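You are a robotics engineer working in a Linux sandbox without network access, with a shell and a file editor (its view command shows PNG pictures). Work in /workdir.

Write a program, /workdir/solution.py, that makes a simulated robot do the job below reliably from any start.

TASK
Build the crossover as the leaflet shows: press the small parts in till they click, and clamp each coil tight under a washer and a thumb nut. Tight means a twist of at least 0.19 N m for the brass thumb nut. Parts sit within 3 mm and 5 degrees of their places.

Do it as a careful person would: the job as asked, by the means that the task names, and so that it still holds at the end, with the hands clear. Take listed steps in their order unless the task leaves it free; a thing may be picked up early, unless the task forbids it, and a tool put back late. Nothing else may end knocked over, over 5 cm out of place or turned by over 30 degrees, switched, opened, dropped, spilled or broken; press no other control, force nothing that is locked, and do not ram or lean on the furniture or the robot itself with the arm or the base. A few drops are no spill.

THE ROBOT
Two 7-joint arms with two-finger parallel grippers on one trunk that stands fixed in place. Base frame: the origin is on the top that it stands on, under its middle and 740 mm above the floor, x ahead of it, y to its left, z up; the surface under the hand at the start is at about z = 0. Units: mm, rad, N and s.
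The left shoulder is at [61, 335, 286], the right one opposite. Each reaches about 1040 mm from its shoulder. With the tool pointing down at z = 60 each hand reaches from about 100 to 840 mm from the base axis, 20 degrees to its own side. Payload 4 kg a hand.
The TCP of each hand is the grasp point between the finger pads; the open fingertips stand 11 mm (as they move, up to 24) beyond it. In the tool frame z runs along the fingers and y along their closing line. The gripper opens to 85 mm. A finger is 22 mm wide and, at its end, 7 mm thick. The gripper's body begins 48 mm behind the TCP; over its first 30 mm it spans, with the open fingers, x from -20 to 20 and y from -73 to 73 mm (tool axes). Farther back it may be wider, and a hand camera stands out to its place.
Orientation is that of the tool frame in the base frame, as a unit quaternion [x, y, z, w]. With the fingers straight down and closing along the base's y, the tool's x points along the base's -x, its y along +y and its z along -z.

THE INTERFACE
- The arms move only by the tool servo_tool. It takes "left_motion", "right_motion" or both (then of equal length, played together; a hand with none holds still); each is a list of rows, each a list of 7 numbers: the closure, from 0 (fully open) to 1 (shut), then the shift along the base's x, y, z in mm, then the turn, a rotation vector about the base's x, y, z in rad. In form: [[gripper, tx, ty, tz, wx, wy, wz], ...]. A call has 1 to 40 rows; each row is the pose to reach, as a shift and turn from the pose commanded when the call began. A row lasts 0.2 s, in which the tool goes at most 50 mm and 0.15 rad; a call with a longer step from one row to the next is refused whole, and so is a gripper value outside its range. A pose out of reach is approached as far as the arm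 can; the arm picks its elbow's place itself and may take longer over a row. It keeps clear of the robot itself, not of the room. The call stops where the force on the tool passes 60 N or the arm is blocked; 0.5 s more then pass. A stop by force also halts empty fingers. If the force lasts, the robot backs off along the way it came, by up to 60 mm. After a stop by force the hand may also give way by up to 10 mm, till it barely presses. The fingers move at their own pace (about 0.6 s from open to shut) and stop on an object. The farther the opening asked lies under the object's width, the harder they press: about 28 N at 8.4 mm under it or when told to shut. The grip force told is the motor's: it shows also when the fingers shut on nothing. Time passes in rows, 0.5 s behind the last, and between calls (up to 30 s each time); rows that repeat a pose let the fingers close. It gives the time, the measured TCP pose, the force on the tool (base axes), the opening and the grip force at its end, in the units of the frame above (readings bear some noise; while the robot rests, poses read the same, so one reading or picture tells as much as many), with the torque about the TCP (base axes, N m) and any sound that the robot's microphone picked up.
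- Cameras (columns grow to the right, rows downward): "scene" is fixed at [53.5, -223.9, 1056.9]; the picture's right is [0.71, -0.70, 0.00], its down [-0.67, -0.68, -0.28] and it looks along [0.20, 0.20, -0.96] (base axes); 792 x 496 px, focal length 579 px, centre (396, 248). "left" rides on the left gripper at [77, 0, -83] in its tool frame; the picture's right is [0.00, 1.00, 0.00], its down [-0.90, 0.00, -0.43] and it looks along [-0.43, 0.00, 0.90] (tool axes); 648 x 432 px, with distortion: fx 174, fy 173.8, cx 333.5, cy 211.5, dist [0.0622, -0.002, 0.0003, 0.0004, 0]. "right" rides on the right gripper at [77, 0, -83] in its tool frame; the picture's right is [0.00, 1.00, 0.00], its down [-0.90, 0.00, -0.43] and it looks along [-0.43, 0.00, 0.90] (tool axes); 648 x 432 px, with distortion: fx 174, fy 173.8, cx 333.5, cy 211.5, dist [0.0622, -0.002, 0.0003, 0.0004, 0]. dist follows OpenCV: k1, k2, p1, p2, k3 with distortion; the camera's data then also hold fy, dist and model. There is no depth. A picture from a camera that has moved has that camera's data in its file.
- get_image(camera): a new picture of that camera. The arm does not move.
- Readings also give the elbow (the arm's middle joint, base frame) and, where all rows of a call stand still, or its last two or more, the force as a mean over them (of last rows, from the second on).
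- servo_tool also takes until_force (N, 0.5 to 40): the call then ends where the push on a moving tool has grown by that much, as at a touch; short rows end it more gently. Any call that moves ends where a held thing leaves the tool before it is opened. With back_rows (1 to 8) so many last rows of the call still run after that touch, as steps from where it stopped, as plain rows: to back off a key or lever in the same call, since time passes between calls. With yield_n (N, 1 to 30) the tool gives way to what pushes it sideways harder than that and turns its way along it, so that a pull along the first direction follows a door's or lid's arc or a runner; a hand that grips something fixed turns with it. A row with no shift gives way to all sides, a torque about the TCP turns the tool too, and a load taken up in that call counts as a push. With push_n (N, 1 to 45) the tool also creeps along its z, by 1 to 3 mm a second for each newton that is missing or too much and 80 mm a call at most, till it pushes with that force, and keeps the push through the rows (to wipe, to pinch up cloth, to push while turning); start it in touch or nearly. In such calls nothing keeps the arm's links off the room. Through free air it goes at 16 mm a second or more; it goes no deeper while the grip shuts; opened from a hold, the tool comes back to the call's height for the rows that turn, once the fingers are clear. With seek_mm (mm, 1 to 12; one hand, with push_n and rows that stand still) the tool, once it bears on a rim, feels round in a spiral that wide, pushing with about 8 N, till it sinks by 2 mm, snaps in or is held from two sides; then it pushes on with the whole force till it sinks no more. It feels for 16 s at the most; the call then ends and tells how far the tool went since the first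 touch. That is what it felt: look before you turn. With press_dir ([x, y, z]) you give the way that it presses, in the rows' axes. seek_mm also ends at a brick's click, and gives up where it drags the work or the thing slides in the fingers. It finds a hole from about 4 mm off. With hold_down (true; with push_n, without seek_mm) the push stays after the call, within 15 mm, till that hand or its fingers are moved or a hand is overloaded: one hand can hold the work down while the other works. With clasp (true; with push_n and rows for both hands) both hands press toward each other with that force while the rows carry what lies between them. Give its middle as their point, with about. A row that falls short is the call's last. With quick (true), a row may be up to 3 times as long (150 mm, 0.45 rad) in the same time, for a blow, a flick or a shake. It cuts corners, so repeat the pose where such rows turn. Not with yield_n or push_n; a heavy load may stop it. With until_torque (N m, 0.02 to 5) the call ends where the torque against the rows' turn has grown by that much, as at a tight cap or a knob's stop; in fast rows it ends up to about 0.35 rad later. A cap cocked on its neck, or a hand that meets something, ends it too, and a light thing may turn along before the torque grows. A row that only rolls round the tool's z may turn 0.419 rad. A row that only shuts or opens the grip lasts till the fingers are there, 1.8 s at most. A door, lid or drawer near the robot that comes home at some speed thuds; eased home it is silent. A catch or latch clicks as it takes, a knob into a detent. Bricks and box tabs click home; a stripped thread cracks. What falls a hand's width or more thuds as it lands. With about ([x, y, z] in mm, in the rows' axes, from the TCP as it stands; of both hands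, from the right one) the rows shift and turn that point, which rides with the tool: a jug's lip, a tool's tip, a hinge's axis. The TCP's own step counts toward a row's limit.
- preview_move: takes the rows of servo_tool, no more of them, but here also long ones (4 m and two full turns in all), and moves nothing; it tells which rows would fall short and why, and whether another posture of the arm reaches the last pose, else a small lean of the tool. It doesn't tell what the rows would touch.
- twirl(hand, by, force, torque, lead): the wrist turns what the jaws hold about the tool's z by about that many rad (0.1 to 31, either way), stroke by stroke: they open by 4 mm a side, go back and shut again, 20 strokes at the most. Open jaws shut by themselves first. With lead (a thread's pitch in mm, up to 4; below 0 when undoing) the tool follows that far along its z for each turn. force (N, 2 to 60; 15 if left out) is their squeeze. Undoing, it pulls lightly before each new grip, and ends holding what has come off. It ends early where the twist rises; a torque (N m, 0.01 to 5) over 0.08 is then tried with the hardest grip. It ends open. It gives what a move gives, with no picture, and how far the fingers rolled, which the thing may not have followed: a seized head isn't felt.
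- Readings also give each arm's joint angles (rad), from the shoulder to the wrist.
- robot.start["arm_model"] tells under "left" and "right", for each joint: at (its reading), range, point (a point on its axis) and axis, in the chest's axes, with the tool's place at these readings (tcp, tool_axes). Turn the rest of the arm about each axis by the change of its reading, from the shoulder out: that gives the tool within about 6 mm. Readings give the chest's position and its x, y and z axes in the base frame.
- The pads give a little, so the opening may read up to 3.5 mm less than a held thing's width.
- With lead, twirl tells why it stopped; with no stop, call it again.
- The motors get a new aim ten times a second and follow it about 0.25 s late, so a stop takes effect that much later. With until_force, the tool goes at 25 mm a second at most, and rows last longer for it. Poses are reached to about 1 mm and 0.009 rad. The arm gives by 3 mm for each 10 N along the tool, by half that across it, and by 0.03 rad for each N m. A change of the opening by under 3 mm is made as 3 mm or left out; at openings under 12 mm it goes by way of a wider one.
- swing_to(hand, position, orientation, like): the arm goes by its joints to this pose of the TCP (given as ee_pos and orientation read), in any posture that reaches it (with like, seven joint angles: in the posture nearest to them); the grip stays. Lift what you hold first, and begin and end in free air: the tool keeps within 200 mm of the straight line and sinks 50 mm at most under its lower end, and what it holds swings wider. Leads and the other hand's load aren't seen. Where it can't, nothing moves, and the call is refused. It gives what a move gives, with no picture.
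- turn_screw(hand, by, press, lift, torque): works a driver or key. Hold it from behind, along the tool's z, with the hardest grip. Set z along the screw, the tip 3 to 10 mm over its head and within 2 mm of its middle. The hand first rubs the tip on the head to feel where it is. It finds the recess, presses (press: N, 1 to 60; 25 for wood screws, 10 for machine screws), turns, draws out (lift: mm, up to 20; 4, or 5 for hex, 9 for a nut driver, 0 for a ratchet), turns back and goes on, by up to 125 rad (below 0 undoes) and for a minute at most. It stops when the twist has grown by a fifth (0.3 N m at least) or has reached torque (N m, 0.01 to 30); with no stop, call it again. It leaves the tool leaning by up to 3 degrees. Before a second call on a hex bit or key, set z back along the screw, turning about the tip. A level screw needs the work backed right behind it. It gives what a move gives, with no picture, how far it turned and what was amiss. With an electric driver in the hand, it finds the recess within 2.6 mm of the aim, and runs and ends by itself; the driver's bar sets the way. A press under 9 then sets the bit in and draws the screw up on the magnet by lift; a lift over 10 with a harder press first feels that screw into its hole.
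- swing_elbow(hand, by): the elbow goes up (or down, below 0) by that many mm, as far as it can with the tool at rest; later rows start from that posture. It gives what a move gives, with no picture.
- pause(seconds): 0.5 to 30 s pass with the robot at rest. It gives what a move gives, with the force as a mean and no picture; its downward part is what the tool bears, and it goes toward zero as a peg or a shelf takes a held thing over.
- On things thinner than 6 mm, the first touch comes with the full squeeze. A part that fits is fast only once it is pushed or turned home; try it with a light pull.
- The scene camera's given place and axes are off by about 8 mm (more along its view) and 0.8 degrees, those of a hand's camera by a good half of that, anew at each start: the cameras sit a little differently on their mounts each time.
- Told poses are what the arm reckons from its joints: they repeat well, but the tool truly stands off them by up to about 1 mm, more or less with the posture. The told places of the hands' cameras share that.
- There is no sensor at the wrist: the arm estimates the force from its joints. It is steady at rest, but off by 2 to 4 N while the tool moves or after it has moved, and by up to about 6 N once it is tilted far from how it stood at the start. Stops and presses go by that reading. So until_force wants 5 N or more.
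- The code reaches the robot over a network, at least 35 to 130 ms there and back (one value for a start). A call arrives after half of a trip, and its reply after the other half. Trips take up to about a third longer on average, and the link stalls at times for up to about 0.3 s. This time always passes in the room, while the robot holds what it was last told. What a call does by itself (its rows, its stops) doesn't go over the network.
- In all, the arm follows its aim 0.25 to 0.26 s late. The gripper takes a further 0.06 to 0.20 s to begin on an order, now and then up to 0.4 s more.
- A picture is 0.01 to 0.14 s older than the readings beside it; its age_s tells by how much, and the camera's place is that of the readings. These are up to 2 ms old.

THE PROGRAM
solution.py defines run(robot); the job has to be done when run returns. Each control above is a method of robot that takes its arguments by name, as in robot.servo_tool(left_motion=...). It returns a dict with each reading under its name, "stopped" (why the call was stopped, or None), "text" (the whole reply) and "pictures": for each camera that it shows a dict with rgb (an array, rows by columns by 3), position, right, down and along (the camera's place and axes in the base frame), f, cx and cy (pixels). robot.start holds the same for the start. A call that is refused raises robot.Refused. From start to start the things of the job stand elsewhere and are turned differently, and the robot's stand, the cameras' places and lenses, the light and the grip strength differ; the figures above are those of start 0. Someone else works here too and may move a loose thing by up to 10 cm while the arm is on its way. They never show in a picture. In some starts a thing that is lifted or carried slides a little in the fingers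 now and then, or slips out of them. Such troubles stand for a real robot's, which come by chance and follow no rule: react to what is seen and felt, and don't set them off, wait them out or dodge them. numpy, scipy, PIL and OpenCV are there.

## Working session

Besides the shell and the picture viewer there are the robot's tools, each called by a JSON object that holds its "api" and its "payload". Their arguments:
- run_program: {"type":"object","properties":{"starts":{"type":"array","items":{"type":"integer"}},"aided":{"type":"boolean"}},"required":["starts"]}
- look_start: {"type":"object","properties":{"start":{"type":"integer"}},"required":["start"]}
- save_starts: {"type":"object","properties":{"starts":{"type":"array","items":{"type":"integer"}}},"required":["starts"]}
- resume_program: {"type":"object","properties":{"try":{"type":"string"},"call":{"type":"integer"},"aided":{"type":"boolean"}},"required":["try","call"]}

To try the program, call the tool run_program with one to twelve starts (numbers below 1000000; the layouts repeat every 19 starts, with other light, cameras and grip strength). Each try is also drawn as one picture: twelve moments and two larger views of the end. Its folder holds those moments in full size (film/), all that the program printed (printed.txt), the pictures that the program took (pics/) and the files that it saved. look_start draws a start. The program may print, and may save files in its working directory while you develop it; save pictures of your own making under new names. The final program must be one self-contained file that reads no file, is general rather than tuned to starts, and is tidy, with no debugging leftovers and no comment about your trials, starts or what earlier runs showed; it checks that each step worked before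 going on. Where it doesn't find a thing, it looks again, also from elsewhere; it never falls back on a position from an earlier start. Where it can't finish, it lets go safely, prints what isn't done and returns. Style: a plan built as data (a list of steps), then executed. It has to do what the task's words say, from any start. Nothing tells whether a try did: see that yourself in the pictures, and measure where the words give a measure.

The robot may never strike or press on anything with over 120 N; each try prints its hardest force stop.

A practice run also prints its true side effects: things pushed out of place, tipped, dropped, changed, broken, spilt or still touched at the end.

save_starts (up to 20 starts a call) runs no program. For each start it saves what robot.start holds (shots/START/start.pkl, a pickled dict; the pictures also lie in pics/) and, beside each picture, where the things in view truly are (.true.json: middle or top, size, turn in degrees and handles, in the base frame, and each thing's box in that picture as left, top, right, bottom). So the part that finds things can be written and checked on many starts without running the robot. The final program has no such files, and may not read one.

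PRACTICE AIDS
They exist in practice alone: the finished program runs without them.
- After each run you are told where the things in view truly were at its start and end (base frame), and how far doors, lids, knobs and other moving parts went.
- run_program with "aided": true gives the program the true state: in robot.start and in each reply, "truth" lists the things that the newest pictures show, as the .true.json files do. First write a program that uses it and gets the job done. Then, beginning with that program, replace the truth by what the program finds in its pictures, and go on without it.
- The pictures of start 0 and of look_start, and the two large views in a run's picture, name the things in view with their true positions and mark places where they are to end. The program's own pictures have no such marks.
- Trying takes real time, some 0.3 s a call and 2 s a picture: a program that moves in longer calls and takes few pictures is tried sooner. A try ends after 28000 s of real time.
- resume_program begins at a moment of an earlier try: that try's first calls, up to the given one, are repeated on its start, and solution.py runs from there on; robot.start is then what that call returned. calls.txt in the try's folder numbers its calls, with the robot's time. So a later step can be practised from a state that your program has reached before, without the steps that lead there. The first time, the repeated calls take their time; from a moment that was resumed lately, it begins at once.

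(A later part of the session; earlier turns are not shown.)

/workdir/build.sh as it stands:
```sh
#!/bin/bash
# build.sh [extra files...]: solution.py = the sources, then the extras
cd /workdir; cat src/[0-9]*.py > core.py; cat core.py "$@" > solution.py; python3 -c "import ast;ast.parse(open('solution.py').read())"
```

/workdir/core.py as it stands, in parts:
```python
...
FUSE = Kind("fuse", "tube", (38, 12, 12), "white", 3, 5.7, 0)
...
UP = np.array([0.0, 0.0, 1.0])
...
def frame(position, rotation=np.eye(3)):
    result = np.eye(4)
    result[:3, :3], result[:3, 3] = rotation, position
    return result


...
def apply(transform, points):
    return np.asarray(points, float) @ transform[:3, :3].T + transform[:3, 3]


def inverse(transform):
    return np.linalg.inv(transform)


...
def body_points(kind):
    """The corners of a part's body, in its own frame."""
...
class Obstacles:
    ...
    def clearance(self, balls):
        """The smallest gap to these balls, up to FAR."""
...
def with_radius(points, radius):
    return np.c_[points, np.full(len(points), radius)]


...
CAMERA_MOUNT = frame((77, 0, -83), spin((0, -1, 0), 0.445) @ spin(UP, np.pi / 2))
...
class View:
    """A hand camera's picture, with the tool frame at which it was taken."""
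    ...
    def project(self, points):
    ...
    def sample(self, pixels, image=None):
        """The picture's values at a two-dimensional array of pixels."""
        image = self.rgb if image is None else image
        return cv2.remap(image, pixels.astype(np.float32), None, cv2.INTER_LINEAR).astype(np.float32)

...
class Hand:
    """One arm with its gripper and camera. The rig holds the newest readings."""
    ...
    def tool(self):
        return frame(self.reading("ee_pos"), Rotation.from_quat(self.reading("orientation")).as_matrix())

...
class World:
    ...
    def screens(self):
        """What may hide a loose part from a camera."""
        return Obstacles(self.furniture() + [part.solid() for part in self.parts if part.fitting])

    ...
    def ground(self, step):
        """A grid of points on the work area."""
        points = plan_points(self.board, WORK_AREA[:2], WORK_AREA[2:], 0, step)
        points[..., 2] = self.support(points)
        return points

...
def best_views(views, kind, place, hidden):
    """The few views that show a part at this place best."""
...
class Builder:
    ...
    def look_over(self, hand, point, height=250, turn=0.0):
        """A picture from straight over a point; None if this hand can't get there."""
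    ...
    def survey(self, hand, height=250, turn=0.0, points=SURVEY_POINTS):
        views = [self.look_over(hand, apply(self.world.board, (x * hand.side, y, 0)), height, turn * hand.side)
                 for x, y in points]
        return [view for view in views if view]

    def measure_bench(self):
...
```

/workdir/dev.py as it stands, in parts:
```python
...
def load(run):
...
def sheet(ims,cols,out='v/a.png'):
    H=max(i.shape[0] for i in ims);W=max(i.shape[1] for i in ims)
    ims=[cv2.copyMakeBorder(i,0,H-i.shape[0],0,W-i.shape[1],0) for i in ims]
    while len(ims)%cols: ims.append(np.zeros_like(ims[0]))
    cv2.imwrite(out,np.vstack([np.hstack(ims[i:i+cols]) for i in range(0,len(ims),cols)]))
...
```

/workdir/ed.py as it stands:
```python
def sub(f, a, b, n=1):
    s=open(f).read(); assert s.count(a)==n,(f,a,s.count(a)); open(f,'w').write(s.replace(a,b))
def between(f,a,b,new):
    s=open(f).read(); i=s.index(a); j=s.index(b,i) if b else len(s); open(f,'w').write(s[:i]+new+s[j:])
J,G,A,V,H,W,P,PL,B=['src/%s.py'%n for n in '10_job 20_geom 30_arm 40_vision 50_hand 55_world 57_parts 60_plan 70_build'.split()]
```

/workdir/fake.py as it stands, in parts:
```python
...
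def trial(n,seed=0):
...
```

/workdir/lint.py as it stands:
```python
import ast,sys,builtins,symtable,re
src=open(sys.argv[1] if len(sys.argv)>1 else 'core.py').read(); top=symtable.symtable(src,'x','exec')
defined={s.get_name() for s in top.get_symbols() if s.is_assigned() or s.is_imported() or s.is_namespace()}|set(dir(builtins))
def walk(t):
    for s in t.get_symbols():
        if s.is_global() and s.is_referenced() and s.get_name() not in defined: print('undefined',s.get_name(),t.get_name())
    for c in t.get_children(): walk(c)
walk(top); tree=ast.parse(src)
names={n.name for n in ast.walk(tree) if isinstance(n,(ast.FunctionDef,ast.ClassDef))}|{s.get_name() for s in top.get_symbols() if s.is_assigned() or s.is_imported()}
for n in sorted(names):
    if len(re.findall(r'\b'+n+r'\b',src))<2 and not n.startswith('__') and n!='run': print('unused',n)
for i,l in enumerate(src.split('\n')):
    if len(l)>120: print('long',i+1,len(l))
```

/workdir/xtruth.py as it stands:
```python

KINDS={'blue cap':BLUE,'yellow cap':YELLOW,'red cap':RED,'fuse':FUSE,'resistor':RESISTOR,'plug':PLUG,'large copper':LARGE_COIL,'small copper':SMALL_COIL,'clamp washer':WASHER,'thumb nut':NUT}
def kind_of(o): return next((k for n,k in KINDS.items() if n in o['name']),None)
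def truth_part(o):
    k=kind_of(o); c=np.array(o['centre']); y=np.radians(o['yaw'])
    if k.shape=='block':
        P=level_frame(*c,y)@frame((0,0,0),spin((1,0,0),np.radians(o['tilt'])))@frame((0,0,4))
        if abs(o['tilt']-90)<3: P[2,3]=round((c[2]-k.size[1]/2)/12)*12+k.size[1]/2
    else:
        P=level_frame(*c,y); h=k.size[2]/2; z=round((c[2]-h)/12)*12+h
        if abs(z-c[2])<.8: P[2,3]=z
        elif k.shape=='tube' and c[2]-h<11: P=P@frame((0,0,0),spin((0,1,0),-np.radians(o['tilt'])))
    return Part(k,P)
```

View /workdir/v/a.png

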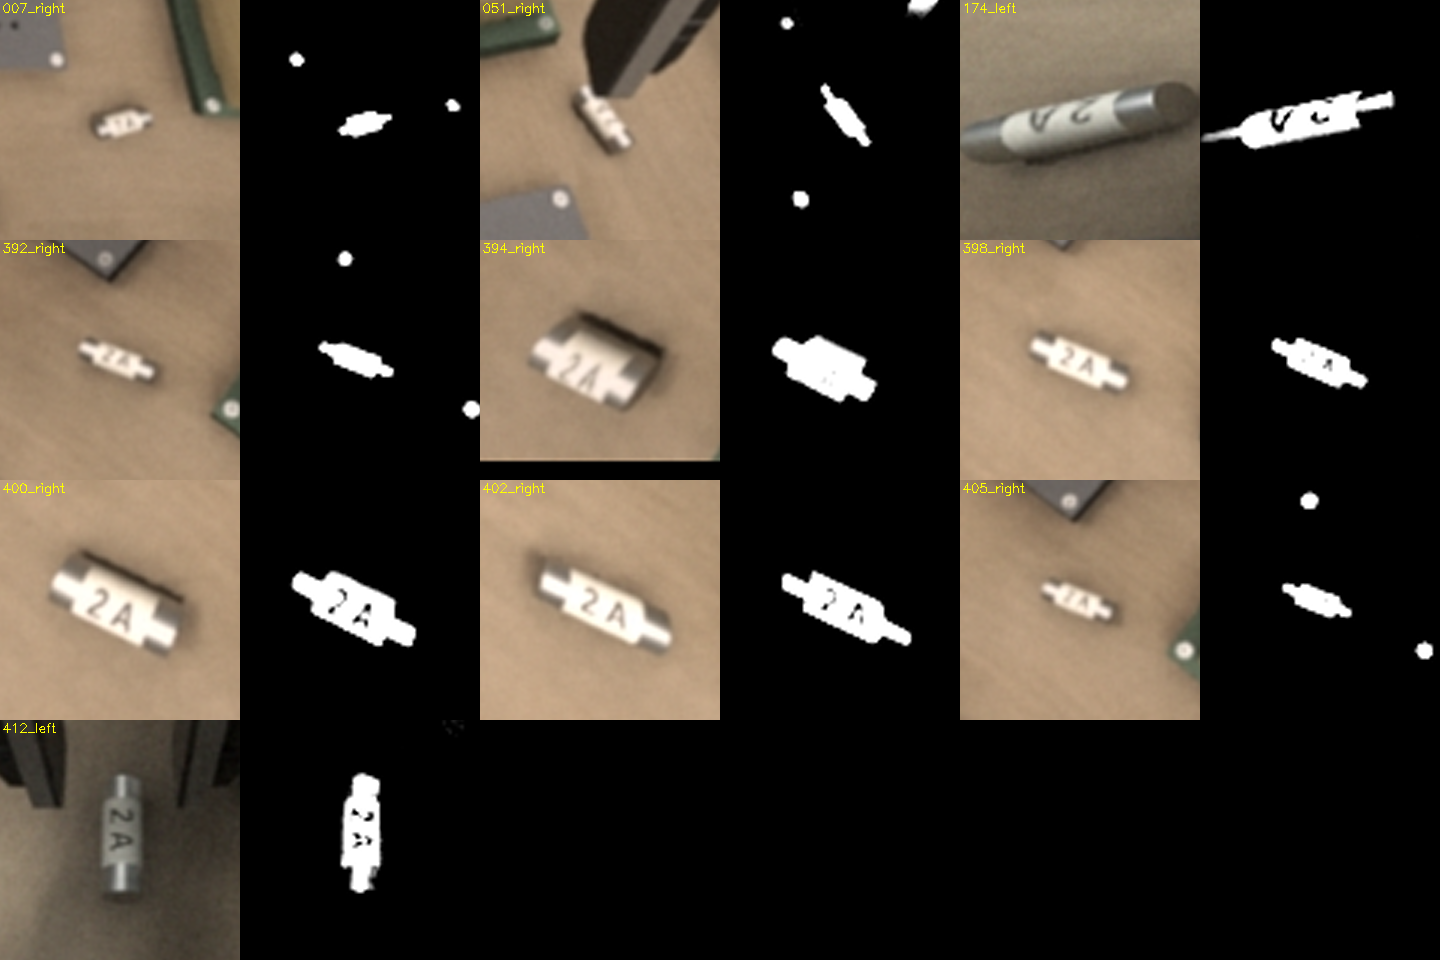

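```bash
cd /workdir; cat fk.sh; cat fake.py | cut -c1-220
```

```text
export OPENBLAS_NUM_THREADS=1; cd /workdir; ./build.sh
timeout 560 python3 fake.py $1 0 1 2 3 4 5 6 7 8 9 > v/f1.txt 2>&1 &
timeout 560 python3 fake.py $1 10 11 12 13 14 15 16 17 18 > v/f2.txt 2>&1; wait; cat v/f1.txt v/f2.txt | uniq | cut -c1-420
"""Kinematic stand-in for the robot, to try the planner on all layouts."""
import os,sys,time,io,contextlib,pickle,numpy as np,core
from core import *
with contextlib.redirect_stdout(io.StringIO()):
    from t5 import things,bpose
np.set_printoptions(suppress=True,linewidth=160,precision=2)
exec(open('/workdir/xtruth.py').read())
class Fake:
    class Refused(Exception): pass
    def __init__(s,n):
        s.start=pickle.load(open(f'shots/{n}/start.pkl','rb')); s.r={k:v for k,v in s.start.items() if k!='pictures'}
        s.ch={h:Chain(s.start,h) for h in('left','right')}; s.q={h:np.array(s.start[h+'_joint angles']) for h in s.ch}; s.t=0; s.calls=0; s.pics=0
        s.T={h:frame(s.r[h+'_ee_pos'],Rotation.from_quat(s.r[h+'_orientation']).as_matrix()) for h in s.ch}; s.width=None
    def out(s,h,**k):
        s.r=dict(s.r,stopped=None,heard='snap'); s.r.update(k); s.calls+=1
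        s.r[h+'_ee_pos']=s.T[h][:3,3].tolist(); s.r[h+'_orientation']=Rotation.from_matrix(s.T[h][:3,:3]).as_quat().tolist(); s.r[h+'_joint angles']=s.q[h].tolist(); return s.r
    def servo_tool(s,left_motion=None,right_motion=None,**k):
        h='left' if left_motion else 'right'; rows=left_motion or right_motion; T0=s.T[h].copy(); assert len(rows)<=40
        c=s.ch[h]; lo,hi=c.low,c.high; c.allows=lambda q:(q>lo).all() and (q<hi).all()
        for r in rows:
            T=frame(T0[:3,3]+r[1:4],cv2.Rodrigues(np.array(r[4:]))[0]@T0[:3,:3])
            assert np.linalg.norm(T[:3,3]-s.T[h][:3,3])<=50 and np.linalg.norm(turn_between(T[:3,:3],s.T[h][:3,:3]))<=.15
            q=c.reach(s.q[h],T)
            if q is None: print('   UNREACHABLE',h,tool_pose(T),s.q[h]); break
            s.q[h],s.T[h]=q,T; s.t+=.2
        c.low,c.high=lo,hi; s.t+=.5
        w=85*(1-rows[-1][0])
        if w>1: s.width=None
        s.r[h+'_grip_width']=s.width if w<1 and s.width else w
        return s.out(h)
    def swing_to(s,hand,position,orientation,like):
        s.t+=.7+np.abs(np.array(like)-s.q[hand]).max()/.345
        s.q[hand]=np.array(like); s.T[hand]=frame(position,Rotation.from_quat(orientation).as_matrix())
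        assert np.linalg.norm(s.ch[hand].forward(s.q[hand])[0][:3,3]-position)<3
        return s.out(hand)
    def twirl(s,hand,**k): return s.out(hand,stopped='twist',**{'fingers rolled':99})
def trial(n,seed=0):
    rng=np.random.default_rng(seed*100+n); rob=Fake(n); bp=bpose(n); B=level_frame(bp[0],bp[1],0,bp[2]); TH=things(n)
    def look(h): rob.pics+=1; return type('V',(),{})()
    core.Hand.look=look; core.find_board=lambda v:B; core.calibrate=lambda v,b:(CAMERA_MOUNT,B); core.bench_colour=lambda v,b:None
    lf=[o for o in TH if o['name']=='leaflet' and abs(apply(inverse(B),o['centre'])[0])<200]
    core.find_leaflet=lambda w,v: level_frame(*lf[0]['centre'][:2],0,np.radians(lf[0]['yaw'])) if lf else B@frame((0,240,0))
    parts=[truth_part(o) for o in TH if kind_of(o)]
    def upd(w,v,skip=None):
        for p in w.parts: p.doubted=False
        if not w.parts:
            w.parts=parts
            for p in parts if seed else []:
                for _ in range(50):
                    q=p.middle+rng.uniform(20,100)*level(rng.uniform(0,6.28)); P=frame((q[0],q[1],np.abs(lying_turn(p.kind)[2])@p.kind.size/2),spin(UP,rng.uniform(0,6.28))@lying_turn(p.kind))
                    pts=apply(P,outer_points(p.kind)); hs=set(w.support(pts)); l=apply(inverse(B),q)
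                    if len(hs)>1 or hs=={12} and l[0]<150: continue
                    P[2,3]+=hs.pop(); pts=with_radius(apply(P,part_balls(p.kind)[:,:3]),0); pts[:,2]=np.maximum(pts[:,2],P[2,3])
                    others=Obstacles(w.solids(p)); 
                    if others.clearance(pts)>(CLR if P[2,3]-min(p.kind.size)/2<6 else 4) and q[0]>60 and -500<l[0]<430 and l[1]>-400: p.place=P; break
    core.update_parts=upd; core.Builder.search=lambda s,k:[setattr(p,"doubted",False) for p in s.world.parts]; core.measure_carried=lambda v,k,h:h; core.carried_askew=lambda v,k,h:False; core.Builder.is_tight=lambda s,h:
    b=Builder(rob); t0=time.time(); b.measure_bench(); b.find_parts(); notes=[]
    ch=b.planner.choose; last=[0]
    def choose(step):
        t=time.time(); m=ch(step)
        if m is None:
            pickle.dump((b.rig.readings,b.world,step,[{k:v for k,v in vars(h).items() if k!='rig'} for h in b.rig.hands]),open(f'v/fail_{n}_{seed}_{step.kind.name[:4]}.pkl','wb')); raise KeyError(f'{time.time()-t:.0f}s')
        last[0]=m.grasp.width
        if m.rest is not None or m.grasp.rank<2.5 or time.time()-t>5:
            notes.append(f"{'' if m.rest is None else '*'}{step.kind.name.split()[0][:4]}"+(f"(r{m.grasp.rank:.1f})" if m.grasp.rank<2.5 else '')+(f'[{time.time()-t:.0f}s]' if time.time()-t>5 else ''))
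        return m
    b.planner.choose=choose
    def seto(h,o):
        if o==0: rob.width=last[0]
        SO(h,o)
    core.Hand.set_opening=seto
    tops=[]
    def drive(h,route,opening=None):
        if h.part:
            qs=[h.angles]+route.postures; tops.append((round(max(h.chain.forward(q)[0][2,3] for a,b in zip(qs,qs[1:]) for q in np.linspace(a,b,8))),len(route.postures),h.part.kind.name[:4]))
        DR(h,route,opening)
    core.Hand.drive=drive
    for step in PLAN:
        if not b.world.loose(step.kind): notes.append('none'); continue
        try: b.do(step)
        except (Failure,KeyError) as t:
            p=b.world.loose(step.kind)[0]; notes.append(f'FAIL {t} {step.kind.name} {p.middle}'); b.world.parts.remove(p); b.world.parts.append(q:=Part(p.kind,B@frame(step.seat))); q.fitting=step.fitting
    b.stand_clear()
    print(n,seed,f'{time.time()-t0:.0f}s sim {rob.t:.0f}',' '.join(notes),'HIGH',[t for t in tops if t[0]>125],flush=True)
SO=core.Hand.set_opening; DR=core.Hand.drive; CLR=float(os.environ.get('CLR',8))
if __name__=='__main__':
    for seed in sys.argv[1].split(','):
        for n in sys.argv[2:]:
            try: trial(int(n),int(seed))
            except Failure as e: print(n,'CRASH',e)
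```

```bash
cd /workdir; export OPENBLAS_NUM_THREADS=1; cat > t98.py <<'EOF'
from fake import *
import fake
class Stop(Exception): pass
lo=core.Builder.look_over
def spy(s,hand,point,height=250,turn=0.0):
    v=lo(s,hand,point,height,turn); REC.append((hand.name[0],tuple(apply(inverse(s.world.board),point)[:2].round().astype(int).tolist()),v is not None)); return v
core.Builder.look_over=spy
def fp(s):
    l,r=s.rig.hands; t=s.rig.robot.t; s.survey(r); s.survey(l); t=s.rig.robot.t-t
    seen={p for h,p,ok in REC if ok}; print(n,f'{t:.0f}s','skipped',sorted({p for h,p,ok in REC}-seen),'other',[(h,p) for h,p,ok in REC if ok and (h=='l')==(p[0]>0)]); raise Stop
core.Builder.find_parts=fp
for n in range(int(sys.argv[1]),19,2):
    REC=[]
    try: trial(n)
    except Stop: pass
EOF
python3 t98.py 0 > /tmp/a0.txt & python3 t98.py 1 > /tmp/a1.txt; wait; sort -n /tmp/a0.txt /tmp/a1.txt
cat > e93.py <<'EOF'
from ed import *
sub(B,'''        views = [self.look_over(hand, apply(self.world.board, (x * hand.side, y, 0)), height, turn * hand.side)
                 for x, y in points]
        return [view for view in views if view]
''','''        """Pictures from over some points on a hand's side; the other hand takes those that this one can't."""
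        views, left_out = [], [apply(self.world.board, (x * hand.side, y, 0)) for x, y in points]
        for taker in (hand, hand.other):
            shots = [(point, self.look_over(taker, point, height, turn * hand.side)) for point in left_out]
            views += [view for _, view in shots if view]
            left_out = [point for point, view in shots if view is None]
        return views
''')
EOF
cp -r src src_bak10; PYTHONPATH=. python3 e93.py; ./build.sh; python3 lint.py; python3 t98.py 0 > /tmp/a0.txt & python3 t98.py 1 > /tmp/a1.txt; wait; echo; sort -n /tmp/a0.txt /tmp/a1.txt
```

```text
0 39s skipped [] other []
1 39s skipped [] other []
2 57s skipped [] other []
3 43s skipped [(-260, -200)] other []
4 39s skipped [] other []
5 44s skipped [] other []
6 39s skipped [] other []
7 39s skipped [] other []
8 60s skipped [(-260, -200)] other []
9 45s skipped [(-260, -200)] other []
10 43s skipped [(260, -200)] other []
11 45s skipped [(-260, -200)] other []
12 44s skipped [(-290, 170), (-260, -200)] other []
13 60s skipped [(-260, -200)] other []
14 59s skipped [] other []
15 60s skipped [] other []
16 43s skipped [(260, -200)] other []
17 45s skipped [(-260, -200)] other []
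18 43s skipped [] other []

0 39s skipped [] other []
1 39s skipped [] other []
2 57s skipped [] other []
3 50s skipped [(-260, -200)] other []
4 39s skipped [] other []
5 44s skipped [] other []
6 39s skipped [] other []
7 39s skipped [] other []
8 67s skipped [(-260, -200)] other []
9 51s skipped [(-260, -200)] other []
10 43s skipped [(260, -200)] other []
11 51s skipped [(-260, -200)] other []
12 53s skipped [(-290, 170), (-260, -200)] other []
13 67s skipped [(-260, -200)] other []
14 59s skipped [] other []
15 60s skipped [] other []
16 43s skipped [(260, -200)] other []
17 51s skipped [(-260, -200)] other []
18 43s skipped [] other []
```

```bash
cd /workdir; cp src_bak10/70_build.py src/70_build.py; ./build.sh; python3 - <<'EOF'
import json,glob,os
for f in sorted(glob.glob('runs/045_start146/pics/0[4-9]*.json'))[2:]:
    d=json.load(open(f)); print(os.path.basename(f),d['position'],d['along'])
EOF
cat > t99.py <<'EOF'
from fake import *
class Stop(Exception): pass
def look(h):
    v=View(dict(rgb=np.zeros((432,648,3)),right=(h.tool@CAMERA_MOUNT)[:3,0],down=(h.tool@CAMERA_MOUNT)[:3,1],along=(h.tool@CAMERA_MOUNT)[:3,2],f=174,cx=333.5,cy=211.5,dist=[0.0622,-0.002,0,0,0]),h.tool[:3,3],85,CAMERA_MOUNT,None); return v
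def fp(s):
    core.Hand.look=look; l,r=s.rig.hands; t=s.rig.robot.t; V=s.survey(r)+s.survey(l); t=s.rig.robot.t-t; w=s.world; hid=w.screens(); G=w.ground(20); im=np.zeros((*G.shape[:2],3),np.uint8); bad=0
    for i,j in np.ndindex(G.shape[:2]):
        p=G[i,j]+6*UP
        if p[0]<40 or hid.clearance(with_radius([p],0))<8: im[i,j]=90; continue
        b=best_views(V,FUSE,frame(p),hid); q=max([(v.sample(v.project(apply(frame(p),body_points(FUSE)))[None],v.open_mask).mean()>.95)*(v.eye-p)[2]/((v.eye-p)@(v.eye-p)) for v in b],default=0)
        im[i,j]=(0,200,0) if q>1/350 else (0,200,200) if q>1/500 else (0,0,255); l_=apply(inverse(w.board),p); bad+=q<=1/500 and abs(l_[0])<440 and -330<l_[1]<200
    im=cv2.resize(im[::-1],None,fx=5,fy=5,interpolation=0); cv2.putText(im,f'{n} {len(V)}v {t:.0f}s {bad}',(2,14),0,.5,(255,255,255)); cv2.imwrite(f'v/cov{n}.png',im); print(n,len(V),round(t),bad); raise Stop
core.Builder.find_parts=fp
for n in range(int(sys.argv[1]),19,2):
    try: trial(n)
    except Stop: pass
EOF
cat > cov.sh <<'EOF'
export OPENBLAS_NUM_THREADS=1; python3 t99.py 0 > /tmp/a0.txt & python3 t99.py 1 > /tmp/a1.txt; wait; sort -n /tmp/a0.txt /tmp/a1.txt | tr '\n' ';'; python3 -c "
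from dev import *
sheet([cv2.imread(f'v/cov{n}.png') for n in range(19)],4)"
EOF
bash cov.sh
```

```text
047_right.json [109.3, -39.3, 250.4] [-0.0766, -0.329, -0.9413]
051_right.json [328.9, -260.2, 250.5] [-0.0787, -0.3249, -0.9425]
053_right.json [509.0, -270.6, 250.4] [-0.0799, -0.3251, -0.9423]
055_right.json [389.1, -80.1, 250.4] [-0.0752, -0.3306, -0.9408]
062_left.json [109.7, 81.6, 249.2] [0.2714, -0.1997, -0.9415]
067_left.json [330.6, 301.3, 249.4] [0.2707, -0.203, -0.941]
069_left.json [511.7, 311.2, 249.0] [-0.2128, -0.2668, -0.9399]
072_left.json [390.8, 121.2, 249.2] [-0.2117, -0.2668, -0.9402]
076_left.json [110.0, 82.4, 199.6] [0.2706, -0.2019, -0.9413]
079_left.json [330.2, 301.5, 199.3] [0.3322, 0.0539, -0.9417]
081_left.json [510.6, 309.4, 199.6] [-0.0673, 0.334, -0.9402]
084_left.json [391.6, 120.1, 199.1] [-0.2874, 0.1867, -0.9394]
090_right.json [108.8, -39.5, 199.6] [0.2726, 0.2032, -0.9404]
092_right.json [328.8, -260.3, 200.5] [0.3346, -0.0536, -0.9408]
095_right.json [509.1, -270.7, 200.4] [0.1899, -0.2767, -0.942]
097_right.json [389.2, -80.0, 200.8] [-0.0619, -0.3308, -0.9417]
0 10 39 41;1 10 39 41;2 10 57 26;3 9 43 21;4 10 39 41;5 10 44 42;6 10 39 41;7 10 39 41;8 9 60 96;9 9 45 21;10 9 43 32;11 9 45 21;12 8 44 19;13 9 60 102;14 10 59 26;15 10 60 24;16 9 43 32;17 9 45 21;18 10 43 43;
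```

View /workdir/v/a.png

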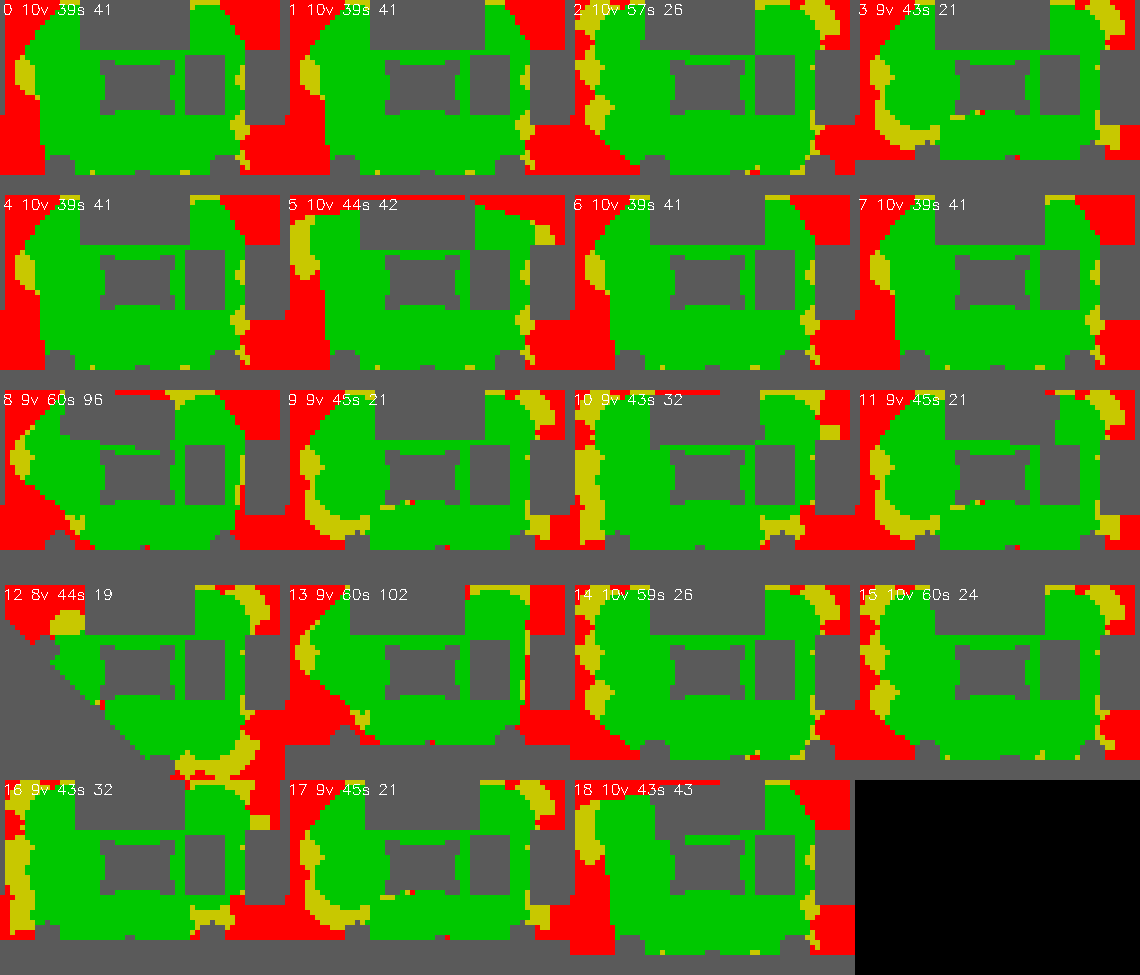

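```bash
cd /workdir; cat > e93.py <<'EOF'
from ed import *
sub(B,'''        views = [self.look_over(hand, apply(self.world.board, (x * hand.side, y, 0)), height, turn * hand.side)
                 for x, y in points]
        return [view for view in views if view]
''','''        """Pictures from over some points, or from farther out and ahead where a shoulder is in the way."""
        def look(x, y):
            return self.look_over(hand, apply(self.world.board, (x * hand.side, y, 0)), height, turn * hand.side)

        views = [look(x, y) or look(x - 60, y + 80) or look(x - 110, y + 110) for x, y in points]
        return [view for view in views if view]
''')
EOF
PYTHONPATH=. python3 e93.py; ./build.sh; python3 lint.py; bash cov.sh
```

```text
0 10 39 41;1 10 39 41;2 10 57 26;3 10 54 1;4 10 39 41;5 10 44 42;6 10 39 41;7 10 39 41;8 10 62 39;9 10 55 1;10 10 49 5;11 10 55 1;12 9 52 18;13 10 62 45;14 10 59 26;15 10 60 24;16 10 48 5;17 10 55 1;18 10 43 43;
```

View /workdir/v/a.png

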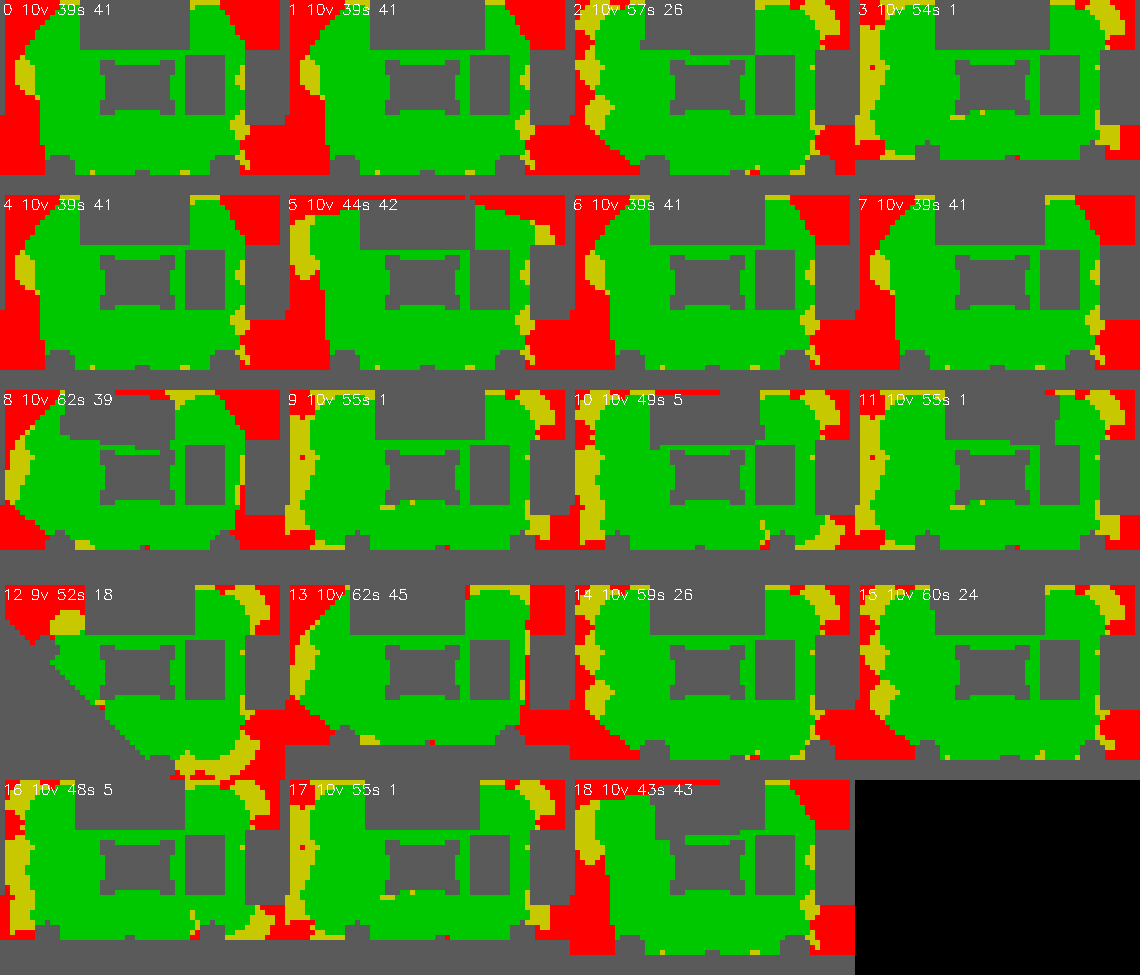

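```bash
cd /workdir && ./build.sh && cmp core.py solution.py && echo clean && python3 lint.py && wc -l solution.py && rm -rf src_bak11 && cp -r src src_bak11 && cp solution.py solution_final11.py && diff solution_final9.py solution.py
```

```text
clean
2148 solution.py
1720,1722c1720,1722
< FEELS = {"tube": Feel([(0, 0), (1.4, 0), (-1.4, 0), (0, 1.3), (0, -1.3), (2.8, 0), (-2.8, 0)], (10, 10), 2),
<          "block": Feel([(0, 0), (0, -1.5), (0, 1.5), (1.5, 0), (-1.5, 0), *itertools.product((1.3, -1.3), repeat=2),
<                         (2.8, 0), (-2.8, 0)], (10, 20), -8),
---
> FEELS = {"tube": Feel([(0, 0), (1.4, 0), (-1.4, 0), (0, 1.3), (0, -1.3)], (10, 10), 2),
>          "block": Feel([(0, 0), (0, -1.5), (0, 1.5), (1.5, 0), (-1.5, 0), *itertools.product((1.3, -1.3), repeat=2)],
>                        (10, 20), -8),
1723a1724
> WIDE_SHIFTS = [(2.8, 0), (-2.8, 0)]  # only after a fresh grip: a part that has slid would go down beside its fitting
1820,1821c1821,1825
<         views = [self.look_over(hand, apply(self.world.board, (x * hand.side, y, 0)), height, turn * hand.side)
<                  for x, y in points]
---
>         """Pictures from over some points, or from farther out and ahead where a shoulder is in the way."""
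>         def look(x, y):
>             return self.look_over(hand, apply(self.world.board, (x * hand.side, y, 0)), height, turn * hand.side)
> 
>         views = [look(x, y) or look(x - 60, y + 80) or look(x - 110, y + 110) for x, y in points]
1977c1981
<         for shift in feel.shifts:
---
>         for shift in feel.shifts + (WIDE_SHIFTS if self.planner.failed else []):
2003a2008,2009
>             if hand.pose[2] < pose[2] - 5:
>                 raise Trouble("the part has fallen off its fitting")
2020c2026
<         if hand.grips(width):
---
>         if hand.grips(width) and hand.opening > width - 1:  # a socket is only a little narrower than its part
```

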